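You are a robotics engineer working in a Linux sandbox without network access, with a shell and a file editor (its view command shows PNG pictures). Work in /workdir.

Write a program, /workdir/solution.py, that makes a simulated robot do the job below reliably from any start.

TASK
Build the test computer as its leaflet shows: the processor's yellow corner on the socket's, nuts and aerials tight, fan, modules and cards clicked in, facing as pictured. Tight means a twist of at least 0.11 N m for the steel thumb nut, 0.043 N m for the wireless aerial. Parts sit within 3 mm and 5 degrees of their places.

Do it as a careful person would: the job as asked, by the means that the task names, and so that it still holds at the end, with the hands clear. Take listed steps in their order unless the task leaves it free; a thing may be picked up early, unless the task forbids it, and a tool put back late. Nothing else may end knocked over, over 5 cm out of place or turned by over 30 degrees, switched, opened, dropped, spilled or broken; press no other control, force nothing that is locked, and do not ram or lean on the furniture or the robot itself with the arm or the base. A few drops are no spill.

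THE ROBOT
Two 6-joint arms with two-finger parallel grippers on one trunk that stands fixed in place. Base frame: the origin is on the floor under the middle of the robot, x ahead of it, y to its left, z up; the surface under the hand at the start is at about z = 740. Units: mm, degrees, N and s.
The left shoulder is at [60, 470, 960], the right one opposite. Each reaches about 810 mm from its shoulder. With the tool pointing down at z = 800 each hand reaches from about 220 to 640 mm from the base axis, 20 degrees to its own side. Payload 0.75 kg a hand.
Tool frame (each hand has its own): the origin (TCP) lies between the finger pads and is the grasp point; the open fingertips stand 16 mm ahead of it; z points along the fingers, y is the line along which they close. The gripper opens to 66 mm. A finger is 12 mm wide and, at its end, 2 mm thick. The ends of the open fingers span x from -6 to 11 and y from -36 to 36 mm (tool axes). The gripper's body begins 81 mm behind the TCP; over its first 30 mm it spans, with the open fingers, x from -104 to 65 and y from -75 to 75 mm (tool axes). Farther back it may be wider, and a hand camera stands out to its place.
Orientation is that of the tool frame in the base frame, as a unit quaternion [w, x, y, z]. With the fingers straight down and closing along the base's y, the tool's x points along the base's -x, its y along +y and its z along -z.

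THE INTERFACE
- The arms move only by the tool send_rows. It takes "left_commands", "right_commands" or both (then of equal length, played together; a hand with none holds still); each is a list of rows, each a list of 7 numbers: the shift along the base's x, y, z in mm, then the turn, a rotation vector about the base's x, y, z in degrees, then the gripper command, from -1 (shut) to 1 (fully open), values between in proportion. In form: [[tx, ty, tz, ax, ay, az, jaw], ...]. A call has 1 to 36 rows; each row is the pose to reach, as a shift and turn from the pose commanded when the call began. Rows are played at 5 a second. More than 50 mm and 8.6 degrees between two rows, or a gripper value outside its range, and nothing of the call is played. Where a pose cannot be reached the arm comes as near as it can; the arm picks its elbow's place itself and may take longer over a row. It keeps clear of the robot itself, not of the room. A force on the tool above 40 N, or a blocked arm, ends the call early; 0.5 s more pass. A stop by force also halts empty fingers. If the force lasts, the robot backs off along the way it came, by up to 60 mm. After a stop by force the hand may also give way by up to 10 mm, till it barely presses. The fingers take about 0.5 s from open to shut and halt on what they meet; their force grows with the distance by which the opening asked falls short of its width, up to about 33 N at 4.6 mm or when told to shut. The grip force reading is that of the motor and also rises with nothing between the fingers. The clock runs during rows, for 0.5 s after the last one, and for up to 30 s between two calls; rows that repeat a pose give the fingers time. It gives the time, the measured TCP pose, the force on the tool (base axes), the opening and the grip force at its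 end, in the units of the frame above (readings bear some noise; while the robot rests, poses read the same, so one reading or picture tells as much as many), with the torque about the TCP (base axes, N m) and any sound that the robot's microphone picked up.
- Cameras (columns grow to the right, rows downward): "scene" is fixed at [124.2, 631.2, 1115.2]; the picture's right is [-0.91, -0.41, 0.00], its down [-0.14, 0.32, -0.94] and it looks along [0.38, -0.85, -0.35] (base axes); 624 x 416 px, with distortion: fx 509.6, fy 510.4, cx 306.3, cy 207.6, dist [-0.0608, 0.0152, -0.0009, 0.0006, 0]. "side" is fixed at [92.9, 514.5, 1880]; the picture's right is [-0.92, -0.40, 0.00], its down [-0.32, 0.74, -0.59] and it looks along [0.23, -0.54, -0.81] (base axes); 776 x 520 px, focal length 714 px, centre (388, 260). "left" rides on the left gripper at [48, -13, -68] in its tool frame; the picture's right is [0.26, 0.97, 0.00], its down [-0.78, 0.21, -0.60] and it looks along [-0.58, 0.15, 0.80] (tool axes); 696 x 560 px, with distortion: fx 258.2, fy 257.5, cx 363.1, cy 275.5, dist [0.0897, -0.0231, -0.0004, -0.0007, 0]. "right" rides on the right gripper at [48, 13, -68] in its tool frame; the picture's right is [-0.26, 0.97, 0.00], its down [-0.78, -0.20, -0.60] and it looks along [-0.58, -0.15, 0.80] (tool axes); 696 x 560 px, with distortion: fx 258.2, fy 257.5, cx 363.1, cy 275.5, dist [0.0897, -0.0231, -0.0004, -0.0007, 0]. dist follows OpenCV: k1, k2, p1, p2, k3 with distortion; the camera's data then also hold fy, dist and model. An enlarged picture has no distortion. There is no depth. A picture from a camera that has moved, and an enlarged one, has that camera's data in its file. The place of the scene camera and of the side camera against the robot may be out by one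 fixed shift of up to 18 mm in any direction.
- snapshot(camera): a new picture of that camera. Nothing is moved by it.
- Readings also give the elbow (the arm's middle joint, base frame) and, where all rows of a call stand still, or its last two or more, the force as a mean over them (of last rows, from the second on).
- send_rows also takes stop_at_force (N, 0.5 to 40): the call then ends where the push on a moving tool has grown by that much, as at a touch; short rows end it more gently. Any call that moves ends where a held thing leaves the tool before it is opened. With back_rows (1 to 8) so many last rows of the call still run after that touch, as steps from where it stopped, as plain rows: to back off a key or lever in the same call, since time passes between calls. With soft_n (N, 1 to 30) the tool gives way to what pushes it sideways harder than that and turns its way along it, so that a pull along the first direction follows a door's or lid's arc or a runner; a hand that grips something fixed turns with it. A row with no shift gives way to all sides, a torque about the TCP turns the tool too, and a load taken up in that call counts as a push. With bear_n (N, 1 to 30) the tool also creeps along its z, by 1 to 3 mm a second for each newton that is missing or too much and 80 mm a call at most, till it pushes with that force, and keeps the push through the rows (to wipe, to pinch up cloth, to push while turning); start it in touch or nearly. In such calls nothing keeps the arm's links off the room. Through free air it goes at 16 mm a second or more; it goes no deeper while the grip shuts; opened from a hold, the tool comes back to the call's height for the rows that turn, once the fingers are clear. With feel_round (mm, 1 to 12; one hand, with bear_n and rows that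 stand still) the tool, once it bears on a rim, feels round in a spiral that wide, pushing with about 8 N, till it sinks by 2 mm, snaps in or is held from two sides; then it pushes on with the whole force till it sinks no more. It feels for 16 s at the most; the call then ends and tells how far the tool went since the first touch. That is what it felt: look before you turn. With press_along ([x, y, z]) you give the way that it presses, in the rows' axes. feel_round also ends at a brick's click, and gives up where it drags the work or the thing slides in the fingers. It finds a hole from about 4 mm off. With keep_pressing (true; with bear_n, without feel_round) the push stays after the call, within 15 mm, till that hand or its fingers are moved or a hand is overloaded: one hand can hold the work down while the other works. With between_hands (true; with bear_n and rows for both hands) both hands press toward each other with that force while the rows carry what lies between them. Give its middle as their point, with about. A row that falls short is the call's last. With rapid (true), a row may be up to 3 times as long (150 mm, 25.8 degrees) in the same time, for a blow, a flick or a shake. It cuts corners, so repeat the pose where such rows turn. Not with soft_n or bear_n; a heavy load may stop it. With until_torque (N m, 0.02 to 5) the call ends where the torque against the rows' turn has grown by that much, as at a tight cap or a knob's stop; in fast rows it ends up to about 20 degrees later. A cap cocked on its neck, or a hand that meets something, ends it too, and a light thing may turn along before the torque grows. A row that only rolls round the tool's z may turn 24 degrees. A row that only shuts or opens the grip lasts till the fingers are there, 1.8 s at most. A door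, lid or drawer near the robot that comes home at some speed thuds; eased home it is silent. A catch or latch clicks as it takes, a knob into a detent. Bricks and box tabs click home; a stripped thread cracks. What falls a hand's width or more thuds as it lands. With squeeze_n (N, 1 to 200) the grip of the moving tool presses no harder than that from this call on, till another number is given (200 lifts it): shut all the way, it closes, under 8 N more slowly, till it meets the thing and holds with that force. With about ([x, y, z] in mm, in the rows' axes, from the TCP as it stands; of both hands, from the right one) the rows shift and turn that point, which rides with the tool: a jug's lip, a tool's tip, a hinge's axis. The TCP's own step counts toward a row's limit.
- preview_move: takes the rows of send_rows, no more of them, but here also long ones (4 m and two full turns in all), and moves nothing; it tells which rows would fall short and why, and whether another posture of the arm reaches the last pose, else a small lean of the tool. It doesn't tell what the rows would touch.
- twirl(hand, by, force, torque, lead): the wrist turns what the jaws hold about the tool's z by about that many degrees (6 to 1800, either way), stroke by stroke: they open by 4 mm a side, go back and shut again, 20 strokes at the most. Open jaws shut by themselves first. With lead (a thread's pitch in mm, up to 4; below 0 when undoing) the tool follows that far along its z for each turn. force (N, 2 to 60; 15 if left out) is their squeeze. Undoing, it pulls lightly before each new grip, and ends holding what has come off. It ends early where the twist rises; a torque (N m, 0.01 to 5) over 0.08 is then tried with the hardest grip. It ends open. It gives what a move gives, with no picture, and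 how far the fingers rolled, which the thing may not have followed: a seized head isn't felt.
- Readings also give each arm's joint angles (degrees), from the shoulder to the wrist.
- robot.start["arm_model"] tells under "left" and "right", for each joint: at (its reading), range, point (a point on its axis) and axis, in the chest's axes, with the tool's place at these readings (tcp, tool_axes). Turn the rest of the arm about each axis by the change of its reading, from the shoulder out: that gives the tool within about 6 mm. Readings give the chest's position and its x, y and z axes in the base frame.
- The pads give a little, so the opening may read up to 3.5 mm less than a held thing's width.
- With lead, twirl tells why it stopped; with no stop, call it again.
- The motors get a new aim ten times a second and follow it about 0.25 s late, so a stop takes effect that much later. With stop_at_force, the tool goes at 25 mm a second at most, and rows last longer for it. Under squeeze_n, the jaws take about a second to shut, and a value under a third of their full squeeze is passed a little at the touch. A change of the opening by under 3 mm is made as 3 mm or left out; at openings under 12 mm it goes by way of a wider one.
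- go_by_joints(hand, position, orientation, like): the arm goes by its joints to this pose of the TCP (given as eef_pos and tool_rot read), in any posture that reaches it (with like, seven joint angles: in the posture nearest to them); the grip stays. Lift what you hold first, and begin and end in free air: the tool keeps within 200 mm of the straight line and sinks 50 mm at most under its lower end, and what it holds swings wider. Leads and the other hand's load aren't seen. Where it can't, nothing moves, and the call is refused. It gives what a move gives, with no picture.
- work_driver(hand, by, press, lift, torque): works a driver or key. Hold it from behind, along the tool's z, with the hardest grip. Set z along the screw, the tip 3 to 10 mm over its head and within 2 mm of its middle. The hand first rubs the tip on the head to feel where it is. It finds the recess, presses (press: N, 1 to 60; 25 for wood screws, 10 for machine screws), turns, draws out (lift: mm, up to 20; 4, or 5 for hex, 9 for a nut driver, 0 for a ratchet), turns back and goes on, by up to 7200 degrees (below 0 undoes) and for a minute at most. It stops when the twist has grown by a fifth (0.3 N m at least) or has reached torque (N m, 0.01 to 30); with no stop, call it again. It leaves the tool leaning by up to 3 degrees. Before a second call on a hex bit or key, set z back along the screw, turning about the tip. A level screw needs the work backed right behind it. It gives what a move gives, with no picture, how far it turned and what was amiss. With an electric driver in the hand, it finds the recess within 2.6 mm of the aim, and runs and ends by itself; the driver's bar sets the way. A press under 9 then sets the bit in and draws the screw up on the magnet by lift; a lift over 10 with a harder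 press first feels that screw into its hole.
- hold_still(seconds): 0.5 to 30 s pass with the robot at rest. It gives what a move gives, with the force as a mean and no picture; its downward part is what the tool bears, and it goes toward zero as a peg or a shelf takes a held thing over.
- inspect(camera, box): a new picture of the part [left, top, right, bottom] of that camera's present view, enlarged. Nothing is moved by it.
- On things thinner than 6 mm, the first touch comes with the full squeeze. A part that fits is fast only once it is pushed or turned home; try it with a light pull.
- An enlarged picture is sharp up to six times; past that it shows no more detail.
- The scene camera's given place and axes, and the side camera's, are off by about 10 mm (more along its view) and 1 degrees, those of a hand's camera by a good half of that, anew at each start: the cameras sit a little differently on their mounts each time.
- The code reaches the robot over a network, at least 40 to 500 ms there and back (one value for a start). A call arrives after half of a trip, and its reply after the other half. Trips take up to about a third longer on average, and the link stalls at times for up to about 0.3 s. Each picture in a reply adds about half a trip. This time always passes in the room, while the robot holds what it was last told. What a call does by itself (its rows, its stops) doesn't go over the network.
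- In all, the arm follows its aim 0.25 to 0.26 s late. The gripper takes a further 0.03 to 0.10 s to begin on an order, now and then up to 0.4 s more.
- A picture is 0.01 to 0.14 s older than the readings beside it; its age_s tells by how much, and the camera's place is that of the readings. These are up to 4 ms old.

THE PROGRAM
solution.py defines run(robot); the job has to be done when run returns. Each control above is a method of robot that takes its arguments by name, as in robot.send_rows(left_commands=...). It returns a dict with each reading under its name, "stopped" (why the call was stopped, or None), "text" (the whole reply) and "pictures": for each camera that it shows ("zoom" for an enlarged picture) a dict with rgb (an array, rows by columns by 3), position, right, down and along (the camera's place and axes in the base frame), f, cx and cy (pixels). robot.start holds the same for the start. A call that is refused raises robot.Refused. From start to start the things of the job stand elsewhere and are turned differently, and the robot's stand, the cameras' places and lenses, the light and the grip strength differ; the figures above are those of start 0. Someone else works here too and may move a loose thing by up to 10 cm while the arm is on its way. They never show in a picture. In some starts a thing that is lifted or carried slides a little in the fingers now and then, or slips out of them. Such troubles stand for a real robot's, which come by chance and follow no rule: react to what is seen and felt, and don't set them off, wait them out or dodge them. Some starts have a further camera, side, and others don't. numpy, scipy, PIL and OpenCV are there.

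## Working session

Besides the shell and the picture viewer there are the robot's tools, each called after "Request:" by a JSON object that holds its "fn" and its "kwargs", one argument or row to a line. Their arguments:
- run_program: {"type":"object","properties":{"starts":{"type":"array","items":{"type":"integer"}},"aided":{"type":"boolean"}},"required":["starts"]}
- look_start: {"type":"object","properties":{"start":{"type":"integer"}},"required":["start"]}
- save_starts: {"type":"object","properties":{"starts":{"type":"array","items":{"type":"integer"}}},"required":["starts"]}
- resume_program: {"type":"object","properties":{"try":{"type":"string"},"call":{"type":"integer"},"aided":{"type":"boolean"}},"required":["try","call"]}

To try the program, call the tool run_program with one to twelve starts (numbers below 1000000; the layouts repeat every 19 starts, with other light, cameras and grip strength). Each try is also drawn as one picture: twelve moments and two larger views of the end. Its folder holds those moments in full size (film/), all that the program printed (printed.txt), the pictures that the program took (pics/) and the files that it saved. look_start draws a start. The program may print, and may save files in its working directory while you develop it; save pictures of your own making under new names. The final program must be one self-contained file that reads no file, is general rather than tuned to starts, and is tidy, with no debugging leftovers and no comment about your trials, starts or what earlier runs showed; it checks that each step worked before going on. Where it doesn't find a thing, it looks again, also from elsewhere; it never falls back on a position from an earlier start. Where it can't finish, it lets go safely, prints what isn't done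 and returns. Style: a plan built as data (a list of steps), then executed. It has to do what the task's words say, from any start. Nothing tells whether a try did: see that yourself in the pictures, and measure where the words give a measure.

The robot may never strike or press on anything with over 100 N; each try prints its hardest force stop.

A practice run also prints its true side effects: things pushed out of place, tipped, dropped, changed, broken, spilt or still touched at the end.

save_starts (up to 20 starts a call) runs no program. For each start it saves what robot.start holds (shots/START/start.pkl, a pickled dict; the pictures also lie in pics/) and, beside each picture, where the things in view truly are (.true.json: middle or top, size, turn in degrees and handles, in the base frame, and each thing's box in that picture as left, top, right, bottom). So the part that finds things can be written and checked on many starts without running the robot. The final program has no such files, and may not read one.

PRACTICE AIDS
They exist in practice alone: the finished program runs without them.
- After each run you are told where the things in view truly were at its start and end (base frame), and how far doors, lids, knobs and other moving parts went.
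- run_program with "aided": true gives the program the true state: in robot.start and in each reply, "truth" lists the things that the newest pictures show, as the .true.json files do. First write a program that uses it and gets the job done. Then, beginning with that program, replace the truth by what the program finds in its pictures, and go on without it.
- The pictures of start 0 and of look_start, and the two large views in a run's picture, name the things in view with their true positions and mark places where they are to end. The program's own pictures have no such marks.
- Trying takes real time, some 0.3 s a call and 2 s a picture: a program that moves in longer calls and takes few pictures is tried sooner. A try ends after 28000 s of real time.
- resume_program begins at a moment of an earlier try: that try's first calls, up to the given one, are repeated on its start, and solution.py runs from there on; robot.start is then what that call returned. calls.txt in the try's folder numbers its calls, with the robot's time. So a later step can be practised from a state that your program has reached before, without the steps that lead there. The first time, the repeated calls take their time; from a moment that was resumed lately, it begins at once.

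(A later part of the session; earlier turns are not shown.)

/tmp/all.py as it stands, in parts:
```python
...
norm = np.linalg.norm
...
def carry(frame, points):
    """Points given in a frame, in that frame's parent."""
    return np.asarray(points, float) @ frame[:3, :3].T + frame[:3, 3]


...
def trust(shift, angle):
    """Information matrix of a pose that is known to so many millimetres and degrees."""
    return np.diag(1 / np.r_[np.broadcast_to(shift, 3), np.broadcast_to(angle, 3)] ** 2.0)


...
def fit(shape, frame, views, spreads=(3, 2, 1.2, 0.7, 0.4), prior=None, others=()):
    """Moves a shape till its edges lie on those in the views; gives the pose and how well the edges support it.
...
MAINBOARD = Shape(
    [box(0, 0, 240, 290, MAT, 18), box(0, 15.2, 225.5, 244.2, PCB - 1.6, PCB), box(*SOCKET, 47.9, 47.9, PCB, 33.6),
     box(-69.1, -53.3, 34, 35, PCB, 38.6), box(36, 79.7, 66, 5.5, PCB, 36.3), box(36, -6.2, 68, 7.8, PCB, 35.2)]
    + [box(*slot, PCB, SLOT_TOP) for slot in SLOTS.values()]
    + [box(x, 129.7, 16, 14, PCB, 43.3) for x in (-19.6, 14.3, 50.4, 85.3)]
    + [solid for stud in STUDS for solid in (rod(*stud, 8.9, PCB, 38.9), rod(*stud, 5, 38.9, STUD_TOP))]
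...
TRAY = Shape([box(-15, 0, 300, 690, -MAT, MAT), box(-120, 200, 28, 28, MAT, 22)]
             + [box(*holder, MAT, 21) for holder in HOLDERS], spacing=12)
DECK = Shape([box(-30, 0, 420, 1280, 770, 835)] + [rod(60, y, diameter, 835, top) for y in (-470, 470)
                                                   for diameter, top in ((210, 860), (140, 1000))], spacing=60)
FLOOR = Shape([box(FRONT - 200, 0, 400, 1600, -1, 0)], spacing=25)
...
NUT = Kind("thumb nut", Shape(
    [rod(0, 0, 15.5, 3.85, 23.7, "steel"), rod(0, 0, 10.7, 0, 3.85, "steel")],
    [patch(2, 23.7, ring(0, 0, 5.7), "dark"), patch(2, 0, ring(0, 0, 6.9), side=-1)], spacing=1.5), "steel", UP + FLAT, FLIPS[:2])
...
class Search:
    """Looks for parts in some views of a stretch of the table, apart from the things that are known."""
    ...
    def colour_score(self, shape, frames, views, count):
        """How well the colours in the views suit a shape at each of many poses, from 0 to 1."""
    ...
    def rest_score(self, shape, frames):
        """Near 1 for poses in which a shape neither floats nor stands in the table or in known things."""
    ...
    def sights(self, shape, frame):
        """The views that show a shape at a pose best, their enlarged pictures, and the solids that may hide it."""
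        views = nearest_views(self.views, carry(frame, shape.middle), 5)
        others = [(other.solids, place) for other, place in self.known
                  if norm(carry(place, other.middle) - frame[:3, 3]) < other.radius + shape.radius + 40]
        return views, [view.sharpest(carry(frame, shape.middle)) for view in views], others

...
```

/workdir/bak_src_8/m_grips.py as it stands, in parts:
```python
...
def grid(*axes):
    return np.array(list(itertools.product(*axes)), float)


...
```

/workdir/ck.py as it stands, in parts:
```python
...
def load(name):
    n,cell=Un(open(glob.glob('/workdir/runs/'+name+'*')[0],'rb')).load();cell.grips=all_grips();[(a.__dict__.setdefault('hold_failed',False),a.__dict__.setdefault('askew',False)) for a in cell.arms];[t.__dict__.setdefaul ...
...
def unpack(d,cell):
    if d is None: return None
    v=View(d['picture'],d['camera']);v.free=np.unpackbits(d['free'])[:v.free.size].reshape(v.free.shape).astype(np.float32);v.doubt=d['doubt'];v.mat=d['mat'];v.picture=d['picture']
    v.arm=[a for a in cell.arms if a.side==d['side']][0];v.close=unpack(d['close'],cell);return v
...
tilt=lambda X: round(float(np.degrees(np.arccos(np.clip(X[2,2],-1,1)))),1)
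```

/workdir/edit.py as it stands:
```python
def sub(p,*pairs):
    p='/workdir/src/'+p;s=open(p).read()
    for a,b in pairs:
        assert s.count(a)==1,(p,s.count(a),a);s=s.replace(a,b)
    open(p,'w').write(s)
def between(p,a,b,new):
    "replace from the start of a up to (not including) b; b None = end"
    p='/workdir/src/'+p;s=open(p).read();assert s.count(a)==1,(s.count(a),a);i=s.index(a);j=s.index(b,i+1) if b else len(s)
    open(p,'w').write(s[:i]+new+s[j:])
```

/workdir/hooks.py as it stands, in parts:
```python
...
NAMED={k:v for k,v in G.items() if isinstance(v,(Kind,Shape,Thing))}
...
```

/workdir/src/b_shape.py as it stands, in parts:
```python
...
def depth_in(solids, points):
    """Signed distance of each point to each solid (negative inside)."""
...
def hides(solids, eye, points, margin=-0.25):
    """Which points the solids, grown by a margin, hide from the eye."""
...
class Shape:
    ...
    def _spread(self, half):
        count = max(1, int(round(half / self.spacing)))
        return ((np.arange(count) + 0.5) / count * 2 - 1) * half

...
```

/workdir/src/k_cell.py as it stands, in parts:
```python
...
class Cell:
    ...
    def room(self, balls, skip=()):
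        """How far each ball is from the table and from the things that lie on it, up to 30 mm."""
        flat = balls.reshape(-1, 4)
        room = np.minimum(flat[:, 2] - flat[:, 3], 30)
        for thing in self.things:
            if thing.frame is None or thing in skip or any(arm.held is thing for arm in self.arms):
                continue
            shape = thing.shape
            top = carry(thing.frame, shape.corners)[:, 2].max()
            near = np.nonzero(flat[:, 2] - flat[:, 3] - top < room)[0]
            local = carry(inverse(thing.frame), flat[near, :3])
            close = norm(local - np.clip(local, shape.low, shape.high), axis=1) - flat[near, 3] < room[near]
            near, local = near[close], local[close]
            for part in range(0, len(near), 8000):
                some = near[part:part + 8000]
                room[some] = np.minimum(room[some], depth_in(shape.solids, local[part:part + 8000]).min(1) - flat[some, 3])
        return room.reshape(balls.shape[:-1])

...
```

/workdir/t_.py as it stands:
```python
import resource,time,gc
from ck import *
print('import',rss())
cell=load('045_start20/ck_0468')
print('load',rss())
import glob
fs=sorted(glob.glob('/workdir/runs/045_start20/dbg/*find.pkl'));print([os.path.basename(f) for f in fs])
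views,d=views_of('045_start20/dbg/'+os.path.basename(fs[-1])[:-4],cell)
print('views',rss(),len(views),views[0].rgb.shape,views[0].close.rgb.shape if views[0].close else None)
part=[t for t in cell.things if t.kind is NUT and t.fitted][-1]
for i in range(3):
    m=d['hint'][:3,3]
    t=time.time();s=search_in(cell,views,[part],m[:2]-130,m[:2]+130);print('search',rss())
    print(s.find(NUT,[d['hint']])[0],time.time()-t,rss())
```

```bash
cd /workdir && cat src/a_geom.py src/b_shape.py src/d_fit.py src/f_parts.py
```

```text
import contextlib
import copy
import itertools
import typing

import cv2
import numpy as np
from scipy.linalg import block_diag
from scipy.spatial import cKDTree
from scipy.spatial.distance import cdist
from scipy.spatial.transform import Rotation

norm = np.linalg.norm


# ---------------------------------------------------------------- geometry

def turn(vector):
    """Rotation matrix of a rotation vector in degrees."""
    return cv2.Rodrigues(np.radians(np.asarray(vector, float)))[0]


def turn_of(matrix):
    """Rotation vector in degrees of the rotation in a matrix or pose."""
    return np.degrees(cv2.Rodrigues(np.ascontiguousarray(matrix[:3, :3]))[0].ravel())


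def rx(angle):
    return turn([angle, 0, 0])


def ry(angle):
    return turn([0, angle, 0])


def rz(angle):
    return turn([0, 0, angle])


def pose(place=(0, 0, 0), rotation=None):
    result = np.eye(4)
    result[:3, 3] = place
    if rotation is not None:
        result[:3, :3] = rotation
    return result


def inverse(frame):
    return pose(-frame[:3, :3].T @ frame[:3, 3], frame[:3, :3].T)


def carry(frame, points):
    """Points given in a frame, in that frame's parent."""
    return np.asarray(points, float) @ frame[:3, :3].T + frame[:3, 3]


def shifted(frame, shift):
    return pose(frame[:3, 3] + shift, frame[:3, :3])


def nudged(frame, step):
    """The frame shifted by step[:3] and turned by step[3:] about its own origin, in its parent's axes."""
    return pose(frame[:3, 3] + step[:3], turn(step[3:]) @ frame[:3, :3])


def offset(start, end):
    """The step by which nudged() takes one frame to the other."""
    return np.r_[end[:3, 3] - start[:3, 3], turn_of(end[:3, :3] @ start[:3, :3].T)]


def about(place):
    """The matrix that makes of a small shift and turn about a place the same one about the origin."""
    matrix = np.eye(6)
    matrix[:3, 3:] = np.radians(np.cross(place, np.eye(3))).T
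    return matrix


def apart(one, other):
    """Distance and angle between two frames."""
    step = offset(one, other)
    return norm(step[:3]), norm(step[3:])


def unit(vectors):
    vectors = np.asarray(vectors, float)
    return vectors / np.maximum(norm(vectors, axis=-1, keepdims=True), 1e-9)


def grid(*axes):
    return np.array(list(itertools.product(*axes)), float)


def square(matrix):
    """The rotation nearest to a matrix."""
    u, _, v = np.linalg.svd(matrix)
    return u @ v


def carry_balls(frames, balls):
    """Balls given in one or many frames, in the world."""
    middles = balls[:, :3] @ np.swapaxes(frames[..., :3, :3], -1, -2) + frames[..., None, :3, 3]
    return np.concatenate([middles, np.broadcast_to(balls[:, 3:], (*middles.shape[:-1], 1))], -1)


def between(start, end, count):
    """Poses evenly along the straight way from one pose to another, the last included."""
    step = offset(start, end)
    return [nudged(start, step * share) for share in np.arange(1, count + 1) / count]


def facing(direction, roll=0):
    """Orientation of a tool that points in a direction, its camera toward the robot's back and then rolled."""
    tip = np.cross([0, 0, -1.0], direction)
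    angle = np.degrees(np.arctan2(norm(tip), -direction[2]))
    return turn(unit(tip) * angle) @ rz(roll) @ ry(180)
from a_geom import *


# ---------------------------------------------------------------- shapes

def box(x, y, size_x, size_y, low, high, colour=None):
    return np.array([x, y, (low + high) / 2, size_x / 2, size_y / 2, (high - low) / 2, 0]), colour


def rod(x, y, diameter, low, high, colour=None, foot=None):
    """An upright rod; with foot, it is so much thicker at its lower end."""
    return np.array([x, y, (low + high) / 2, diameter / 2, diameter / 2, (high - low) / 2, (foot or diameter) / 2]), colour


def patch(axis, level, corners, colour=None, side=1):
    """A flat mark on the face across an axis; the corners give the two other coordinates."""
    return np.insert(np.array(corners, float), axis, level, axis=1), side * np.eye(3)[axis], colour


def oblong(u, v, size_u, size_v):
    return [(u + a * size_u / 2, v + b * size_v / 2) for a, b in ((-1, -1), (1, -1), (1, 1), (-1, 1))]


def ring(u, v, diameter):
    angles = np.linspace(0, 2 * np.pi, int(np.clip(2.5 * diameter, 14, 48)), endpoint=False)
    return np.c_[u + diameter / 2 * np.cos(angles), v + diameter / 2 * np.sin(angles)]


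def pick_some(count, total):
    return np.random.default_rng(0).permutation(total)[:count]


def depth_in(solids, points):
    """Signed distance of each point to each solid (negative inside)."""
    local = np.abs(points[:, None] - solids[:, :3])
    beyond = local - solids[:, 3:6]
    rods = solids[:, 6] > 0
    if rods.any():
        beyond[:, rods, 0] = np.hypot(local[:, rods, 0], local[:, rods, 1]) - solids[rods, 3]
        beyond[:, rods, 1] = -1e3
    return norm(np.maximum(beyond, 0), axis=2) + np.minimum(beyond.max(2), 0)


def hides(solids, eye, points, margin=-0.25):
    """Which points the solids, grown by a margin, hide from the eye."""
    ray = eye - points
    ray = np.where(np.abs(ray) < 1e-6, 1e-6, ray)[:, None].astype(np.float32)
    start = (points[:, None] - solids[:, :3]).astype(np.float32)
    half = np.maximum(solids[:, 3:6] + margin, 0.01).astype(np.float32)
    middle, width = -start / ray, half / np.abs(ray)
    enter, leave = middle - width, middle + width
    rods = solids[:, 6] > 0
    if rods.any():
        flat, across = start[:, rods, :2], ray[..., :2]
        length = (across ** 2).sum(2)
        nearest = -(flat * across).sum(2) / length
        chord = half[rods, 0] ** 2 - ((flat + nearest[..., None] * across) ** 2).sum(2)
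        chord = np.sign(chord) * np.sqrt(np.abs(chord) / length)
        enter[:, rods, 0], leave[:, rods, 0] = nearest - chord, nearest + chord
    return (np.maximum(enter.max(2), 0) < np.minimum(leave.min(2), 1)).any(1)


class Shape:
    """Boxes and upright rods with flat marks on them, sampled along their edges and over their faces."""

    def __init__(self, solids, marks=(), spacing=2.5, rounding=0.0):
        self.solids = np.array([solid for solid, _ in solids])
        self.spacing, self.rounding = spacing, rounding
        self.low = (self.solids[:, :3] - self.solids[:, 3:6]).min(0)
        self.high = (self.solids[:, :3] + self.solids[:, 3:6]).max(0)
        self.middle, self.radius = (self.low + self.high) / 2, norm(self.high - self.low) / 2
        self.corners = np.array(list(itertools.product(*zip(self.low, self.high))))
        edges, faces, self.flanks = [], [], []
        for solid, colour in solids:
            (self._add_rod if solid[6] else self._add_box)(solid, colour, edges, faces)
        self.points = np.vstack([face[0] for face in faces])
        self.normals = np.vstack([np.broadcast_to(face[1], face[0].shape) for face in faces])
        self.colours = np.concatenate([[face[2] or ""] * len(face[0]) for face in faces]).astype("U8")
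        for corners, normal, colour in marks:
            self._add_mark(corners, normal, colour, edges)
        outside = depth_in(self.solids, self.points + 0.3 * self.normals).min(1) > 0
        self.points, self.normals, self.colours = self.points[outside], self.normals[outside], self.colours[outside]
        self.edges = np.vstack(edges)
        self.skin = np.vstack([self.points, self.edges[:, 0]])
        cells = np.unique((self.skin // 7).astype(int), axis=0, return_index=True)[1]
        self.balls = np.c_[self.skin[cells], np.full(len(cells), 4.5)]
        body = self.edges[depth_in(self.solids[[colour != "gold" for _, colour in solids]], self.edges[:, 0]).min(1) < 1, 0]
        middles = np.vstack([solid[:3] + side * np.diag(solid[3:6]) for solid, colour in solids for side in (-1, 1)
                             if colour != "gold"])
        self.feet = np.insert(np.vstack([body[pick_some(60, len(body))], middles]), 3, 0, axis=1)

    def _line(self, start, end, one, other):
        """Rows of point, direction and the normals of the two faces that meet there."""
        length = norm(end - start)
        count = max(1, round(length / self.spacing), min(4, int(length / 1.7)))
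        points = start + np.outer((np.arange(count) + 0.5) / count, end - start)
        return np.stack(np.broadcast_arrays(points, unit(end - start), one, other), 1)

    def _spread(self, half):
        count = max(1, int(round(half / self.spacing)))
        return ((np.arange(count) + 0.5) / count * 2 - 1) * half

    def _add_box(self, solid, colour, edges, faces):
        middle, half = solid[:3], solid[3:6]
        for axis in range(3):
            along, one, other = np.roll(np.eye(3), -axis, 0)
            for a, b in itertools.product((-1, 1), repeat=2):
                corner = middle + (a * one + b * other) * half
                edges.append(self._line(corner - along * half, corner + along * half, a * one, b * other))
            grid = np.array([u * one + v * other for u in self._spread(half @ one) for v in self._spread(half @ other)])
            faces += [(middle + side * along * half + grid, side * along, colour) for side in (-1, 1)]

    def _add_rod(self, solid, colour, edges, faces):
        middle, up = solid[:3], np.array([0, 0, 1.0])
        out = np.insert(unit(ring(0, 0, 2 * solid[3])), 2, 0, axis=1)
        for side, radius in ((-1, solid[6]), (1, solid[3])):
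            end = middle + side * up * solid[5]
            edges.append(np.stack(np.broadcast_arrays(end + out * radius, np.cross(up, out), out, side * up), 1))
            faces.append((end + out[::3] * radius * 0.7, side * up, colour))
        levels = self._spread(solid[5])
        radii = np.interp(levels, (-solid[5], solid[5]), solid[[6, 3]])
        faces += [(middle + level * up + out[::2] * radius, out[::2], colour) for level, radius in zip(levels, radii)]
        self.flanks.append((np.stack(np.broadcast_arrays(middle + levels[:, None] * up, up, up, up), 1), radii))

    def _add_mark(self, corners, normal, colour, edges):
        edges += [self._line(a, b, normal, normal) for a, b in zip(corners, np.roll(corners, -1, 0))]
        inward = np.cross(normal, np.roll(corners, -1, 0) - corners)
        inward *= np.sign((corners.mean(0) - corners[0]) @ inward[0])
        on_face = np.abs((self.points - corners[0]) @ normal) < 0.8
        within = (((self.points[:, None] - corners) * unit(inward)).sum(2) > -1).all(1)
        keep = ~(on_face & within)
        inner = corners.mean(0) + np.concatenate([(corners - corners.mean(0))[::1 + len(corners) // 8] * share
                                                  for share in (0.3, 0.6)])
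        self.points = np.vstack([self.points[keep], inner])
        self.normals = np.vstack([self.normals[keep], np.broadcast_to(normal, inner.shape)])
        self.colours = np.concatenate([self.colours[keep], [colour or ""] * len(inner)])

    def only_marks(self, colour):
        """This shape with no edges but those of its marks, and without its main colour."""
        marks = copy.copy(self)
        marks.colours = np.where(self.colours == colour, "", self.colours)
        marks.edges, marks.flanks = self.edges[(self.edges[:, 2] * self.edges[:, 3]).sum(1) > 0.9], []
        return marks

    def outline(self, eye):
        """Points and directions of the edges that an eye sees, and which of them lie on the silhouette."""
        edges = [self.edges]
        for line, radii in self.flanks:
            toward = (eye - line[0, 0]) * [1, 1, 0]
            share = radii[0] / max(norm(toward), radii[0] + 1e-3)
            for side in (-1, 1):
                out = unit(toward) * share + side * np.cross([0, 0, 1], unit(toward)) * np.sqrt(1 - share ** 2)
                edges.append(np.stack(np.broadcast_arrays(line[:, 0] + np.outer(radii, out), line[:, 1],
                                                          unit(toward), -unit(toward)), 1))
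        points, along, one, other = np.vstack(edges).transpose(1, 0, 2)
        ray = unit(eye - points)
        facing = np.stack([(one * ray).sum(1), (other * ray).sum(1)])
        rim = facing.min(0) < 0.02
        seen = facing.max(0) > 0.03
        seen[seen] = ~hides(self.solids, eye, points[seen])
        if self.rounding:
            out = unit(np.cross(along, ray))
            out *= np.sign((out * (one + other)).sum(1, keepdims=True))
            corner = np.abs((one * other).sum(1, keepdims=True)) < 0.5
            points = points + corner * self.rounding * (np.where(rim[:, None], out, unit(one + other)) - one - other)
        return points[seen], along[seen], rim[seen]
from c_view import *


def trust(shift, angle):
    """Information matrix of a pose that is known to so many millimetres and degrees."""
    return np.diag(1 / np.r_[np.broadcast_to(shift, 3), np.broadcast_to(angle, 3)] ** 2.0)


def scatter_about(place, shift, angle):
    """Covariance, at the origin, of a pose that is known to so many millimetres and degrees at a place."""
    return about(place) @ np.linalg.inv(trust(shift, angle)) @ about(place).T


def fit(shape, frame, views, spreads=(3, 2, 1.2, 0.7, 0.4), prior=None, others=()):
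    """Moves a shape till its edges lie on those in the views; gives the pose and how well the edges support it.

    Each view may see the shape shifted by about its doubt, and by a hundredth of the distance along its line of sight.
    """
    aim, belief = prior or (frame, trust(30, 30))
    rays = [0.01 * (frame[:3, 3] - view.camera[:3, 3]) for view in views]
    belief = block_diag(belief, *[np.linalg.inv(view.doubt ** 2 * np.eye(3) + np.outer(ray, ray))
                                  for view, ray in zip(views, rays)])
    support, slips = 0.0, np.zeros((len(views), 3))
    for spread in spreads:
        found = [Edges(view, shape, shifted(frame, slip), 2.5 * spread, others) for view, slip in zip(views, slips)]
        for _ in range(3 if any(edges.count for edges in found) else 0):
            information, pull, worths = belief.copy(), belief @ np.r_[offset(frame, aim), -slips.ravel()], []
            for index, edges in enumerate(found):
                if edges.count:
                    way, worth, slopes = edges.match(shifted(frame, slips[index]), spread)
                    noise = max(0.5, 0.35 * spread * edges.scale)
                    weight = edges.weights * worth / (noise ** 2 + way ** 2) * 0.3
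                    slopes = np.c_[slopes, np.kron(np.eye(len(views))[index], slopes[:, :3])]
                    information += slopes.T @ (slopes * weight[:, None])
                    pull += slopes.T @ (weight * way)
                    worths.append(worth * edges.rarity)
            step = np.linalg.solve(information, pull)
            frame, slips = nudged(frame, step[:6]), slips + step[6:].reshape(-1, 3)
            support = np.concatenate(worths).mean()
    return frame, support
from e_board import *


# ---------------------------------------------------------------- the parts
# A part's frame lies at the middle of its underside, with z up as it is built in and x along its length.

TAB = 6.0
UP, FLAT = [(0, 0, 1)], [(0, 1, 0), (0, -1, 0)]
FLIPS = [turn(axis) for axis in np.vstack([np.zeros(3), 180 * np.eye(3)])]
QUARTERS = [rz(angle) for angle in (0, 90, 180, 270)]


class Kind:
    """A kind of part: its shape and main colour, which axes may point up at rest, and the turns that look alike."""

    def __init__(self, name, shape, colour, rests, twins, holders=()):
        self.name, self.shape, self.colour, self.rests = name, shape, colour, rests
        self.round = bool(shape.solids[0, 6])
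        size = shape.high - shape.low
        self.stands = [up for up in rests if self.round or np.abs(up) @ size < 1.6 * size.min()][:2]
        middle = pose(shape.middle if self.round else shape.solids[0, :3])
        self.twins = [middle @ pose(rotation=twin) @ inverse(middle) for twin in twins]
        self.holders = [pose((x, y, 21 - TAB), rz(0 if length > width else -90)) for x, y, length, width in holders]


def card(length, thickness, height, tab, colour, marks=(), **options):
    solids = [box(0, 0, length, thickness, TAB, height, colour), box(0, 0, tab, 1.6, 0, TAB, "gold")]
    return Shape(solids, marks, **options)


CORNERS = np.array(list(itertools.product((-1, 1), repeat=2)))
PROCESSOR = Kind("processor", Shape(
    [box(0, 0, 36, 36, 2, 6, "white"), box(0, 0, 40, 40, 0, 2, "green")],
    [patch(2, 6, [(-17.3, 17.3), (-5.3, 17.3), (-17.3, 5.3)], "yellow")]), "white", UP, QUARTERS)
SINK = Kind("heat sink", Shape(
    [box(0, 0, 54, 54, 0, 23.2, "copper"), box(0, 0, 139.6, 17.2, 0.9, 3.2, "steel")]
    + [rod(x, y, 3.8, 23.2, 29.6, "dark") for x, y in 20 * CORNERS],
    [patch(2, 3.2, ring(x, 0, 6.55)) for x in (-60, 60)], spacing=3), "copper", UP + FLAT, QUARTERS[:2])
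NUT = Kind("thumb nut", Shape(
    [rod(0, 0, 15.5, 3.85, 23.7, "steel"), rod(0, 0, 10.7, 0, 3.85, "steel")],
    [patch(2, 23.7, ring(0, 0, 5.7), "dark"), patch(2, 0, ring(0, 0, 6.9), side=-1)], spacing=1.5), "steel", UP + FLAT, FLIPS[:2])
FAN = Kind("fan", Shape(
    [box(0, 0, 52, 52, 0, 15, "white")],
    [patch(2, 15, ring(0, 0, 46.8), "dark")] + [patch(2, 15, ring(x, y, 4.7)) for x, y in 20 * CORNERS]),
    "dark", UP, FLIPS[:1])
MEMORY = Kind("memory stick", card(
    133, 7, 36, 126, "red", [patch(1, 3.5 * side, [(-26.4, 35.4), (-18.5, 24), (18.5, 24), (26.4, 35.4)], side=side)
                             for side in (-1, 1)], spacing=3, rounding=0.6), "red", UP + FLAT, FLIPS[:2], HOLDERS[:2])
YELLOW = Kind("yellow module", card(54, 14, 40, 49.5, "yellow", spacing=2, rounding=1.2),
              "yellow", UP + FLAT, FLIPS[:2], HOLDERS[3:4])
ORANGE = Kind("orange module", card(28, 9, 46, 22.6, "orange", spacing=2, rounding=1.3),
              "orange", UP + FLAT, FLIPS[:2], HOLDERS[2:3])
GRAPHICS = Kind("graphics card", card(
    150, 18, 64, 85, "dark", [patch(1, -9, ring(x, 35, 48.2), side=-1) for x in (-33, 33)]
    + [patch(2, 64, oblong(0, 0, 105, 6.4), "lime")], spacing=3.5, rounding=0.4), "dark", UP + FLAT, FLIPS, HOLDERS[4:5])
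SOUND = Kind("sound card", card(
    70, 9, 50, 22.6, "blue", [patch(2, 50, ring(x, -1, 6.1), colour) for x, colour in ((-15, "lime"), (0, None), (15, "white"))],
    rounding=0.5), "blue", UP + FLAT, FLIPS, HOLDERS[5:])
AERIAL = Kind("aerial", Shape(
    [rod(0, 0, 9.4, 40, 98, "dark", 11.4), rod(0, 0, 14, 0, 24, "dark"), rod(0, 0, 14, 24, 27), rod(0, 0, 14, 27, 34.4, "dark"),
     rod(0, 0, 11.4, 34.4, 40, "dark", 14), rod(0, 0, 6, 98, 102, "dark", 9.4)], spacing=2.5), "dark", UP + FLAT, FLIPS[:2])
KINDS = [YELLOW, MEMORY, MEMORY, SOUND, SINK, ORANGE, GRAPHICS, FAN, PROCESSOR, AERIAL, AERIAL, NUT, NUT]
```

```bash
cd /workdir && grep -n "depth_in" src/*.py ck.py hooks.py | cut -c1-220; cat edit.py; cat src/e_board.py src/l_survey.py
```

```text
src/b_shape.py:33:def depth_in(solids, points):
src/b_shape.py:81:        outside = depth_in(self.solids, self.points + 0.3 * self.normals).min(1) > 0
src/b_shape.py:87:        body = self.edges[depth_in(self.solids[[colour != "gold" for _, colour in solids]], self.edges[:, 0]).min(1) < 1, 0]
src/i_search.py:144:            gap[near] = np.minimum(gap[near], depth_in(other.solids, local[near]).min(1))
src/k_cell.py:95:                room[some] = np.minimum(room[some], depth_in(shape.solids, local[part:part + 8000]).min(1) - flat[some, 3])
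src/m_grips.py:40:            if (depth_in(shape.solids, carry(frame, balls[:, :3])).min(1) < balls[:, 3] + 1).any():
src/m_grips.py:42:            if depth_in(shape.solids, carry(frame, tips)).min() < 0.4:
src/o_plan.py:33:    spots[:, 2] = MAT * (depth_in(TRAY.solids[:1], spots)[:, 0] < 0)
src/p_hold.py:271:        touch = depth_in(part.shape.solids, carry(inverse(part.frame) @ tool, balls[:, :3])).min(1) - balls[:, 3]
src/r_run.py:31:    return depth_in(other.shape.solids, carry(inverse(other.frame), lifted)).min() < -1
ck.py:12:            d=depth_in(t.shape.solids,carry(inverse(t.frame),balls[:,:3])).min(1)-balls[:,3];out.append((round(d.min(),1),t.name,balls[d.argmin()].round()))
def sub(p,*pairs):
    p='/workdir/src/'+p;s=open(p).read()
    for a,b in pairs:
        assert s.count(a)==1,(p,s.count(a),a);s=s.replace(a,b)
    open(p,'w').write(s)
def between(p,a,b,new):
    "replace from the start of a up to (not including) b; b None = end"
    p='/workdir/src/'+p;s=open(p).read();assert s.count(a)==1,(s.count(a),a);i=s.index(a);j=s.index(b,i+1) if b else len(s)
    open(p,'w').write(s[:i]+new+s[j:])
from d_fit import *


# ---------------------------------------------------------------- the bench
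# The world's frame lies on the table under the middle of the mainboard; the ports are on its +y side.

TABLE, FRONT = 740.0, -206.0
MAT, PCB, SLOT_TOP = 12.0, 29.6, 37.6

# The small bright components on the circuit board, which serve as landmarks.
SPECKS = np.insert(np.reshape([
    -101.64, 25.17, -98.48, 115.53, -94.19, -82.96, -91.88, -24.22, -87.18, 9.39, -91.22, 14.86, -86.90, 79.13,
    -83.72, 126.30, -73.98, -91.84, -75.67, -31.06, -68.14, -28.62, -71.37, 6.35, -68.37, 33.45, -80.78, 41.53,
    -75.36, 56.29, -73.65, 77.71, -68.08, 77.83, -80.99, 94.33, -76.67, 99.41, -73.62, 105.32, -74.21, 111.12,
    -52.72, -89.55, -52.69, -84.84, -59.97, -13.40, -64.58, 101.26, -67.14, 118.95, -55.72, 120.30, -65.06, 126.94,
    -41.39, -96.46, -42.30, -90.64, -46.25, -46.23, -42.89, -41.02, -37.49, -21.76, -37.83, -13.56, -38.76, -6.00,
    -38.76, 39.66, -38.81, 43.87, -42.68, 75.19, -43.61, 105.02, -23.75, -95.27, -35.98, -85.65, -24.43, -82.57,
    -23.86, -77.52, -34.50, -71.98, -36.36, -35.04, -25.76, -2.94, -33.58, 33.49, -30.61, 57.77, -27.40, 95.48,
    -32.61, 112.31, -33.44, 128.15, -11.45, -73.36, -11.95, -57.48, -21.97, -53.63, -8.65, -49.16, -16.44, -42.90,
    -14.93, -6.15, -9.01, -5.86, -9.09, 0.34, -12.91, 2.76, -13.00, 9.19, -7.87, 10.49, -9.07, 24.51, -20.83, 25.99,
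    -8.55, 47.42, -15.66, 49.86, -11.71, 54.84, -10.93, 63.28, -20.42, 82.61, -6.53, -75.87, -0.39, -72.18,
    3.32, -16.20, -2.50, 37.51, 6.43, 63.70, -1.84, 93.08, -1.97, 119.81, 13.72, -92.16, 19.07, -90.73, 14.82, -66.61,
    10.15, -61.85, 17.40, -47.86, 16.66, 2.22, 34.64, -93.51, 28.35, -93.02, 29.55, -88.26, 31.12, -78.98,
    35.33, -67.66, 28.57, -19.84, 35.05, 68.84, 42.20, -97.31, 38.46, -92.55, 40.55, -65.39, 46.65, -56.07,
    41.22, 70.74, 59.88, -55.89, 62.66, -41.38, 58.62, -20.40, 64.83, 68.81, 59.96, 73.15, 73.78, -64.73,
    76.36, -54.76, 77.90, -14.09, 79.98, -1.46, 71.40, 25.21, 73.42, 32.18, 81.12, 50.46, 69.18, 56.20, 76.87, 91.63,
    89.77, -64.56, 88.28, -57.92, 94.31, -50.74, 89.21, -42.54, 83.04, -8.17, 96.37, -7.26, 89.68, -2.78,
    94.39, 22.68, 86.50, 57.95, 96.59, 63.84, 99.88, -52.84, 104.42, -19.80, 97.47, 51.27, 105.30, 52.90,
    102.39, 83.23, 97.46, 88.19, 101.84, 92.72], (-1, 2)), 2, PCB, axis=1)

SLOTS = {"right memory": (35.9, -31, 132.8, 8.2), "left memory": (35.9, 105, 132.8, 8.2),
         "orange": (-4, -83, 29.2, 8.6), "yellow": (67.9, -83, 56.6, 8.6),
         "graphics": (-58, 50, 8.4, 91.6), "sound": (-100, 75, 8.6, 29.2)}
SOCKET = (36, 37)
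STUDS = [(-24, 37), (96, 37)]
POSTS = [(-84.7, -127), (84.7, -127)]
STUD_TOP, POST_SEAT, POST_TOP = 55.4, 42.4, 50.2

MAINBOARD = Shape(
    [box(0, 0, 240, 290, MAT, 18), box(0, 15.2, 225.5, 244.2, PCB - 1.6, PCB), box(*SOCKET, 47.9, 47.9, PCB, 33.6),
     box(-69.1, -53.3, 34, 35, PCB, 38.6), box(36, 79.7, 66, 5.5, PCB, 36.3), box(36, -6.2, 68, 7.8, PCB, 35.2)]
    + [box(*slot, PCB, SLOT_TOP) for slot in SLOTS.values()]
    + [box(x, 129.7, 16, 14, PCB, 43.3) for x in (-19.6, 14.3, 50.4, 85.3)]
    + [solid for stud in STUDS for solid in (rod(*stud, 8.9, PCB, 38.9), rod(*stud, 5, 38.9, STUD_TOP))]
    + [solid for post in POSTS for solid in (rod(*post, 12.5, 18, POST_SEAT), rod(*post, 5.9, POST_SEAT, POST_TOP))], spacing=5)

# The tray under the mainboard, with the holders for the cards and the processor's pedestal.
HOLDERS = [(55, -185, 137.5, 12), (55, -230, 137.5, 12), (10, -295, 34, 12), (85, -295, 59, 12), (-65, -252, 12, 97),
           (-125, -252, 12, 34)]
TRAY = Shape([box(-15, 0, 300, 690, -MAT, MAT), box(-120, 200, 28, 28, MAT, 22)]
             + [box(*holder, MAT, 21) for holder in HOLDERS], spacing=12)
DECK = Shape([box(-30, 0, 420, 1280, 770, 835)] + [rod(60, y, diameter, 835, top) for y in (-470, 470)
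                                                   for diameter, top in ((210, 860), (140, 1000))], spacing=60)
FLOOR = Shape([box(FRONT - 200, 0, 400, 1600, -1, 0)], spacing=25)
from k_cell import *


# ---------------------------------------------------------------- the first look round

SPOTS = [(150, 40), (130, 210), (130, 370), (0, 300), (-130, 370), (-130, 220), (-160, 50)]
UNSEEN = Thing("unseen things", Shape([box(0, 0, 600, 1000, 0, 115)], spacing=100), np.eye(4), veil=1)


def leaflet_shape():
    """The room behind the tray in which the leaflet leans."""
    return Shape([box(290 + 0.35 * low, 0, 240 - 0.7 * low, 480, low, low + 27) for low in range(0, 270, 27)], spacing=60)


def viewpoints(cell, arm, target, distance, steepness=(0, 15, 30, 45), rolls=(-60, -30, 0, 30, 60), room=15):
    """Tool poses, within reach and clear of everything, from which a point shows ahead of the fingers."""
    directions = [rz(heading) @ ry(-tilt) @ [0, 0, -1.0] for tilt in steepness
                  for heading in (range(0, 360, 30) if tilt else [0])]
    ahead = pose(-(arm.eye[:3, 3] + distance * unit([-0.12, 0, 1])))
    frames = np.array([pose(target, facing(direction, roll + 30 * arm.sign)) @ ahead
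                       for direction in directions for roll in rolls])
    frames = frames[arm.margin(frames) > 2]
    if len(frames):
        frames = frames[cell.room(carry_balls(frames, cell.load_balls(arm))).min(1) > room]
    return frames


def effort(arm, frames):
    """About how far an arm has to go to each pose."""
    return norm((arm.true_joints(frames) - arm.read) * [10, 10, 8, 4, 4, 3], axis=-1)


def find_mainboard(cell, arm):
    """Finds the mainboard for one arm, and its camera's place on the gripper."""
    pictures = [cell.robot.start["pictures"][arm.side]]
    for x, y, height in ((330, 110, 270), (390, 40, 300), (300, 220, 330), (420, 160, 330), (270, 30, 260)):
        on_table = arm.base @ pose((x, -y * arm.sign, TABLE + height), facing(rz(25 * arm.sign) @ ry(-28) @ [0, 0, -1], 0))
        if arm.margin(on_table) < 0:
            continue
        cell.travel(arm, on_table)
        pictures.append(cell.robot.snapshot(camera=arm.side)["pictures"][arm.side])
        arm.eye, support = eye_in_tool(pictures[-3:], arm.mount, arm.gap)
        view = cell.view_of(arm, pictures[-1])
        patch_found = green_patch(view, PCB)
        if support < 0.4 or patch_found is None:
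            continue
        middle, angle = patch_found
        for quarter in (0, 90, -90, 180):
            board = pose((*middle, 0), rz(angle + quarter)) @ pose((0, -15, 0))
            guess = cell.view_of(arm, pictures[-1])
            guess.camera = inverse(board) @ view.camera
            found = board_by_specks([guess], 30, 3, 250)
            if found[1] >= 14:
                arm.rough_base = inverse(board) @ arm.rough_base
                arm.learn(guess.read, found[0], found[2])
                return
    raise Setback(f"the {arm.side} hand does not see the mainboard")


def calibrate(cell, arm):
    """Looks at the mainboard from several sides, to learn the arm's errors."""
    views, seen = [], [arm.read]
    for index, (x, y) in enumerate(((-40, 40), (30, 0), (-40, -30), (0, 70), (-50, 10), (20, 50), (-20, -20)) * 2):
        if len(arm.sightings) >= 7:
            break
        frames = viewpoints(cell, arm, (x, 15 - y * arm.sign, PCB), (230, 270)[index % 2], (0, 20, 38), room=25)
        if not len(frames):
            continue
        novelty = cdist(arm.true_joints(frames) * [3, 2, 1.5, 1, 1, 0.7], np.array(seen) * [3, 2, 1.5, 1, 1, 0.7]).min(1)
        cell.travel(arm, frames[np.argmax(np.minimum(novelty, 45 + 12 * len(seen)) - 0.05 * effort(arm, frames))])
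        seen.append(arm.read)
        views.append(cell.look(arm, doubt=(14, 2) if len(arm.sightings) < 3 else (5, 0.7)))
    if len(arm.sightings) < 4:
        raise Setback(f"the {arm.side} hand sees too little of the mainboard")
    arm.eye = refine_eye([view.picture for view in views], arm.eye, arm.gap)
    return views


def refine_eye(pictures, eye, gap):
    frame, _ = fit(Fingers(gap), np.eye(4), [View(picture, eye) for picture in pictures], (0.3, 0.15),
                      (np.eye(4), trust(2, 0.5)))
    return inverse(frame) @ eye


def survey(cell, arm, spots):
    """Pictures of some spots of the table."""
    views = []
    for x, y in spots:
        for distance in (290, 340, 400):
            frames = viewpoints(cell, arm, (x, y, MAT), distance, (0, 12, 24, 36), room=25)
            if len(frames):
                cell.travel(arm, frames[np.argmin(effort(arm, frames) + 900 * frames[:, 2, 2])])
                views.append(cell.look(arm))
                break
    return views


def look_round(cell):
    """Finds the mainboard with both hands and takes pictures of all the table around it."""
    for arm in cell.arms:
        cell.go(arm, arm.rest)
        arm.rough_base, arm.errors, arm.sightings = pose((0, 0, -TABLE)), np.zeros(21), []
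    cell.things, views = [], []
    for arm in cell.arms:
        find_mainboard(cell, arm)
        other = cell.other(arm)
        if not other.sightings:
            other.rough_base = arm.base
        cell.things = [UNSEEN, Thing("leaflet", leaflet_shape(), np.eye(4)), Thing("deck", DECK, arm.base)]
        views += calibrate(cell, arm)
        views += survey(cell, arm, [(x, -y * arm.sign) for x, y in SPOTS])
        cell.go(arm, arm.rest)
    for view in views:
        view.arm.local = np.eye(4)
        if view.doubt > 0.3:
            view.camera = view.arm.tool_at(view.read) @ view.arm.eye
    for arm in cell.arms:
        arm.mat = mat_colour([view for view in views if view.arm is arm])
    for view in views:
        view.mat = view.arm.mat
    return views
```

```bash
cd /workdir && cat > /tmp/e.py <<'E'
from edit import *
between('b_shape.py','def depth_in(','def hides(','''def depth_in(solids, points):
    """Signed distance of each point to the nearest of some solids (negative inside)."""
    if len(points) > 6000:
        return np.concatenate([depth_in(solids, points[first:first + 6000]) for first in range(0, len(points), 6000)])
    local = np.abs(points[:, None] - solids[:, :3])
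    beyond = local - solids[:, 3:6]
    rods = solids[:, 6] > 0
    if rods.any():
        beyond[:, rods, 0] = np.hypot(local[:, rods, 0], local[:, rods, 1]) - solids[rods, 3]
        beyond[:, rods, 1] = -1e3
    return (norm(np.maximum(beyond, 0), axis=2) + np.minimum(beyond.max(2), 0)).min(1)


''')
sub('b_shape.py',('0.3 * self.normals).min(1) > 0','0.3 * self.normals) > 0'),('self.edges[:, 0]).min(1) < 1, 0]','self.edges[:, 0]) < 1, 0]'),
("""            grid = np.array([u * one + v * other for u in self._spread(half @ one) for v in self._spread(half @ other)])
            faces += [(middle + side * along * half + grid, side * along, colour) for side in (-1, 1)]""",
"""            face = grid(self._spread(half @ one), self._spread(half @ other)) @ [one, other]
            faces += [(middle + side * along * half + face, side * along, colour) for side in (-1, 1)]"""))
sub('i_search.py',('local[near]).min(1))','local[near]))'))
sub('k_cell.py',("""            near, local = near[close], local[close]
            for part in range(0, len(near), 8000):
                some = near[part:part + 8000]
                room[some] = np.minimum(room[some], depth_in(shape.solids, local[part:part + 8000]).min(1) - flat[some, 3])
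""","""            near = near[close]
            room[near] = np.minimum(room[near], depth_in(shape.solids, local[close]) - flat[near, 3])
"""))
sub('m_grips.py',('balls[:, :3])).min(1) < balls','balls[:, :3])) < balls'))
sub('o_plan.py',('spots)[:, 0] < 0','spots) < 0'))
sub('p_hold.py',('balls[:, :3])).min(1) - balls[:, 3]','balls[:, :3])) - balls[:, 3]'))
E
./py /tmp/e.py; sed -i 's/balls\[:,:3\])).min(1)-balls/balls[:,:3]))-balls/' ck.py; ./py t_.py; ./py sh.py 045_start20 400 470
```

```text
import (85, 87)
load (86, 87)
['0067_find.pkl', '0074_find.pkl', '0124_find.pkl', '0170_find.pkl', '0409_find.pkl', '0412_find.pkl', '0421_find.pkl', '0459_find.pkl', '0468_find.pkl']
views (120, 120) 3 (560, 696, 3) (281, 348, 3)
search (147, 147)
0.20603084155704923 7.838635444641113 (204, 226)
search (204, 226)
0.20603084155704923 7.5416364669799805 (204, 227)
search (204, 227)
0.20603084155704923 7.415783166885376 (204, 230)
/workdir/runs/045_start20 18
```

View /tmp/a.png

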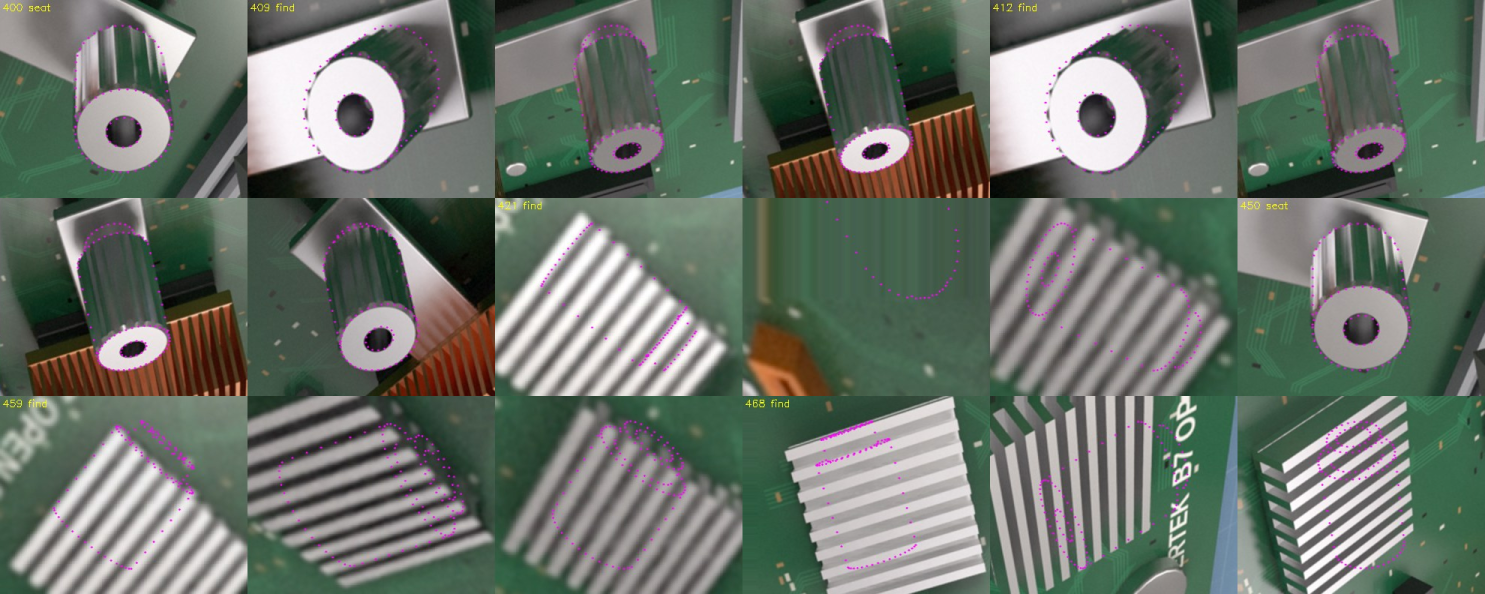

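```bash
cd /workdir && cat > tn.py <<'E'
from ck import *
import glob,sys
rows=[]
for run in sorted(glob.glob('runs/04[3-5]_*'))+sorted(glob.glob('runs/03[6-9]_*')):
    cks=sorted(glob.glob(run+'/ck_*.pkl'))
    if not cks: continue
    try: cell=load(os.path.basename(run)+'/'+os.path.basename(cks[0]))
    except Exception as e: continue
    for f in sorted(glob.glob(run+'/dbg/*_find.pkl')):
        d=pickle.load(open(f,'rb'))
        if d['kind']!='thumb nut': continue
        views=[unpack(v,cell) for v in d['views']]
        known=[(NAMED[k],X) for k,X in d['known'] if k]
        m=d['found'][:3,3]
        s=Search(views,known,[(FLOOR,np.eye(4),0.6)]+[(sh,X,0.4 if sh is MAINBOARD else 1 if sh in(TRAY,DECK) else 0) for sh,X in known],m[:2]-10,m[:2]+10)
        vs,sharp,others=s.sights(NUT.shape,d['found'])
        X,sup=fit(NUT.shape,d['found'],sharp,(0.7,0.5),(d['found'],trust(4,6)),others)
        print(f[5:],carry(X,NUT.shape.middle).round(),'tilt',tilt(X),f'sup {sup:.2f} col {s.colour_score(NUT.shape,X[None],vs,600)[0]:.2f} rest {s.rest_score(NUT.shape,X[None])[0]:.2f}',len(vs),flush=True)
E
./py tn.py
```

```text
044_start22/dbg/0074_find.pkl [ 123. -186.   22.] tilt 96.4 sup 0.41 col 0.39 rest 1.00 3
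044_start22/dbg/0085_find.pkl [ 117. -189.   22.] tilt 89.3 sup 0.34 col 0.39 rest 0.94 3
044_start22/dbg/0128_find.pkl [152. 259.   7.] tilt 91.7 sup 0.65 col 0.48 rest 1.00 3
044_start22/dbg/0231_find.pkl [ 18. 375.   8.] tilt 91.2 sup 0.65 col 0.58 rest 1.00 3
044_start22/dbg/0252_find.pkl [ 21. 371.   7.] tilt 91.3 sup 0.61 col 0.51 rest 1.00 3
044_start22/dbg/0261_find.pkl [ 21. 370.   8.] tilt 91.3 sup 0.65 col 0.59 rest 1.00 3
044_start22/dbg/0349_find.pkl [152. 260.   8.] tilt 92.3 sup 0.68 col 0.50 rest 1.00 3
044_start22/dbg/0422_find.pkl [152. 260.   8.] tilt 91.6 sup 0.69 col 0.48 rest 1.00 3
044_start22/dbg/0431_find.pkl [152. 259.   8.] tilt 91.5 sup 0.69 col 0.51 rest 1.00 3
044_start22/dbg/0516_find.pkl [152. 260.   8.] tilt 92.1 sup 0.63 col 0.52 rest 1.00 3
044_start22/dbg/0542_find.pkl [155. 259.   8.] tilt 92.1 sup 0.60 col 0.47 rest 1.00 3
044_start22/dbg/0551_find.pkl [155. 259.   7.] tilt 91.1 sup 0.65 col 0.53 rest 1.00 3
044_start22/dbg/0587_find.pkl [  8. 287.  19.] tilt 91.1 sup 0.63 col 0.50 rest 1.00 3
044_start25/dbg/0071_find.pkl [-110.  374.    8.] tilt 91.9 sup 0.57 col 0.65 rest 1.00 3
044_start25/dbg/0080_find.pkl [165.  80.   9.] tilt 92.3 sup 0.59 col 0.58 rest 1.00 3
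044_start25/dbg/0182_find.pkl [165.  80.   8.] tilt 91.3 sup 0.61 col 0.51 rest 1.00 3
044_start25/dbg/0255_find.pkl [-110.  374.    8.] tilt 90.9 sup 0.64 col 0.63 rest 1.00 3
044_start28/dbg/0161_find.pkl [166. 213.   7.] tilt 90.5 sup 0.62 col 0.61 rest 1.00 3
044_start28/dbg/0195_find.pkl [-17. 198.  20.] tilt 89.6 sup 0.66 col 0.61 rest 1.00 3
044_start28/dbg/0264_find.pkl [-182.  261.    8.] tilt 91.5 sup 0.63 col 0.62 rest 1.00 3
044_start28/dbg/0304_find.pkl [-21. 201.  19.] tilt 91.1 sup 0.59 col 0.63 rest 1.00 3
044_start43/dbg/0164_find.pkl [-148.   58.   19.] tilt 92.7 sup 0.55 col 0.57 rest 1.00 3
044_start43/dbg/0258_find.pkl [-116.  257.   19.] tilt 91.2 sup 0.63 col 0.63 rest 1.00 3
045_start20/dbg/0170_find.pkl [-160.  -26.   19.] tilt 91.9 sup 0.68 col 0.62 rest 1.00 3
045_start20/dbg/0409_find.pkl [-24.  37.  54.] tilt 2.0 sup 0.74 col 0.20 rest 0.91 3
045_start20/dbg/0412_find.pkl [-24.  37.  54.] tilt 2.0 sup 0.75 col 0.19 rest 0.91 4
045_start20/dbg/0421_find.pkl [-69. -41.  45.] tilt 74.5 sup 0.55 col 0.31 rest 1.00 2
045_start20/dbg/0459_find.pkl [-75. -41.  46.] tilt 89.9 sup 0.43 col 0.32 rest 1.00 3
045_start20/dbg/0468_find.pkl [-74. -56.  45.] tilt 88.7 sup 0.47 col 0.29 rest 0.98 3
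045_start21/dbg/0188_find.pkl [-28. 186.  19.] tilt 91.7 sup 0.66 col 0.60 rest 1.00 3
045_start21/dbg/0364_find.pkl [ -7. 364.   8.] tilt 91.0 sup 0.63 col 0.61 rest 1.00 3
045_start27/dbg/0161_find.pkl [-142.  147.   19.] tilt 92.2 sup 0.72 col 0.62 rest 1.00 3
045_start27/dbg/0340_find.pkl [-146.  339.   19.] tilt 92.2 sup 0.69 col 0.61 rest 1.00 3
045_start38/dbg/0072_find.pkl [103. 226.  19.] tilt 91.2 sup 0.56 col 0.58 rest 1.00 3
045_start38/dbg/0185_find.pkl [150.   4.   8.] tilt 91.4 sup 0.60 col 0.74 rest 1.00 3
045_start38/dbg/0200_find.pkl [148.  91.   8.] tilt 91.0 sup 0.51 col 0.75 rest 1.00 2
045_start38/dbg/0210_find.pkl [148.  91.   7.] tilt 91.4 sup 0.59 col 0.76 rest 1.00 3
045_start38/dbg/0219_find.pkl [103. 226.  19.] tilt 91.5 sup 0.62 col 0.51 rest 1.00 3
045_start38/dbg/0257_find.pkl [102. 226.  19.] tilt 90.7 sup 0.64 col 0.47 rest 1.00 3
045_start38/dbg/0329_find.pkl [-24.  37.  58.] tilt 2.2 sup 0.72 col 0.18 rest 0.92 3
045_start38/dbg/0332_find.pkl [-24.  37.  58.] tilt 2.5 sup 0.75 col 0.17 rest 0.92 4
045_start38/dbg/0341_find.pkl [-76. -42.  46.] tilt 78.8 sup 0.54 col 0.27 rest 1.00 2
045_start38/dbg/0351_find.pkl [  40. -169.   36.] tilt 113.2 sup 0.39 col 0.33 rest 1.00 2
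045_start38/dbg/0396_find.pkl [  60. -289.   33.] tilt 59.7 sup 0.33 col 0.31 rest 1.00 1
045_start38/dbg/0439_find.pkl [  65. -185.   20.] tilt 70.6 sup 0.36 col 0.24 rest 0.83 3
045_start38/dbg/0482_find.pkl [ 123. -182.   22.] tilt 40.7 sup 0.38 col 0.25 rest 0.84 2
045_start38/dbg/0525_find.pkl [  -8. -230.   21.] tilt 88.4 sup 0.35 col 0.29 rest 0.96 2
045_start38/dbg/0534_find.pkl [148.  91.   8.] tilt 91.5 sup 0.59 col 0.74 rest 1.00 3
045_start38/dbg/0547_find.pkl [148.  91.   8.] tilt 91.5 sup 0.59 col 0.75 rest 1.00 3
045_start38/dbg/0556_find.pkl [148.  91.   7.] tilt 91.9 sup 0.63 col 0.72 rest 1.00 3
045_start38/dbg/0566_find.pkl [148.  91.   7.] tilt 91.5 sup 0.60 col 0.77 rest 1.00 3
045_start38/dbg/0575_find.pkl [148.  91.   8.] tilt 91.5 sup 0.60 col 0.74 rest 1.00 3
045_start38/dbg/0584_find.pkl [149.  91.   7.] tilt 91.5 sup 0.58 col 0.74 rest 1.00 3
037_start0/dbg/0071_find.pkl [102. 226.  19.] tilt 90.9 sup 0.60 col 0.46 rest 1.00 3
037_start0/dbg/0372_find.pkl [150.   4.   8.] tilt 91.4 sup 0.62 col 0.54 rest 1.00 3
037_start0/dbg/0385_find.pkl [175. -27.   8.] tilt 90.6 sup 0.58 col 0.61 rest 1.00 3
037_start0/dbg/0394_find.pkl [175. -27.   8.] tilt 91.2 sup 0.61 col 0.68 rest 1.00 3
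037_start0/dbg/0500_find.pkl [102. 227.  20.] tilt 92.2 sup 0.61 col 0.54 rest 1.00 3
037_start3/dbg/0217_find.pkl [151. 260.   9.] tilt 91.4 sup 0.66 col 0.52 rest 1.00 3
037_start3/dbg/0226_find.pkl [152. 260.   8.] tilt 91.7 sup 0.69 col 0.57 rest 1.00 3
037_start3/dbg/0235_find.pkl [151. 260.   9.] tilt 91.8 sup 0.69 col 0.56 rest 1.00 3
037_start3/dbg/0288_find.pkl [151. 259.   9.] tilt 91.0 sup 0.70 col 0.54 rest 0.94 3
037_start3/dbg/0297_find.pkl [150. 259.  10.] tilt 91.1 sup 0.69 col 0.53 rest 0.95 3
037_start3/dbg/0306_find.pkl [150. 260.  10.] tilt 91.1 sup 0.69 col 0.54 rest 0.95 3
037_start3/dbg/0328_find.pkl [150. 260.   9.] tilt 91.2 sup 0.68 col 0.54 rest 0.98 3
038_start0/dbg/0072_find.pkl [103. 226.  19.] tilt 91.3 sup 0.59 col 0.50 rest 1.00 3
039_start6/dbg/0072_find.pkl [165.  80.   8.] tilt 92.1 sup 0.59 col 0.56 rest 1.00 3
```

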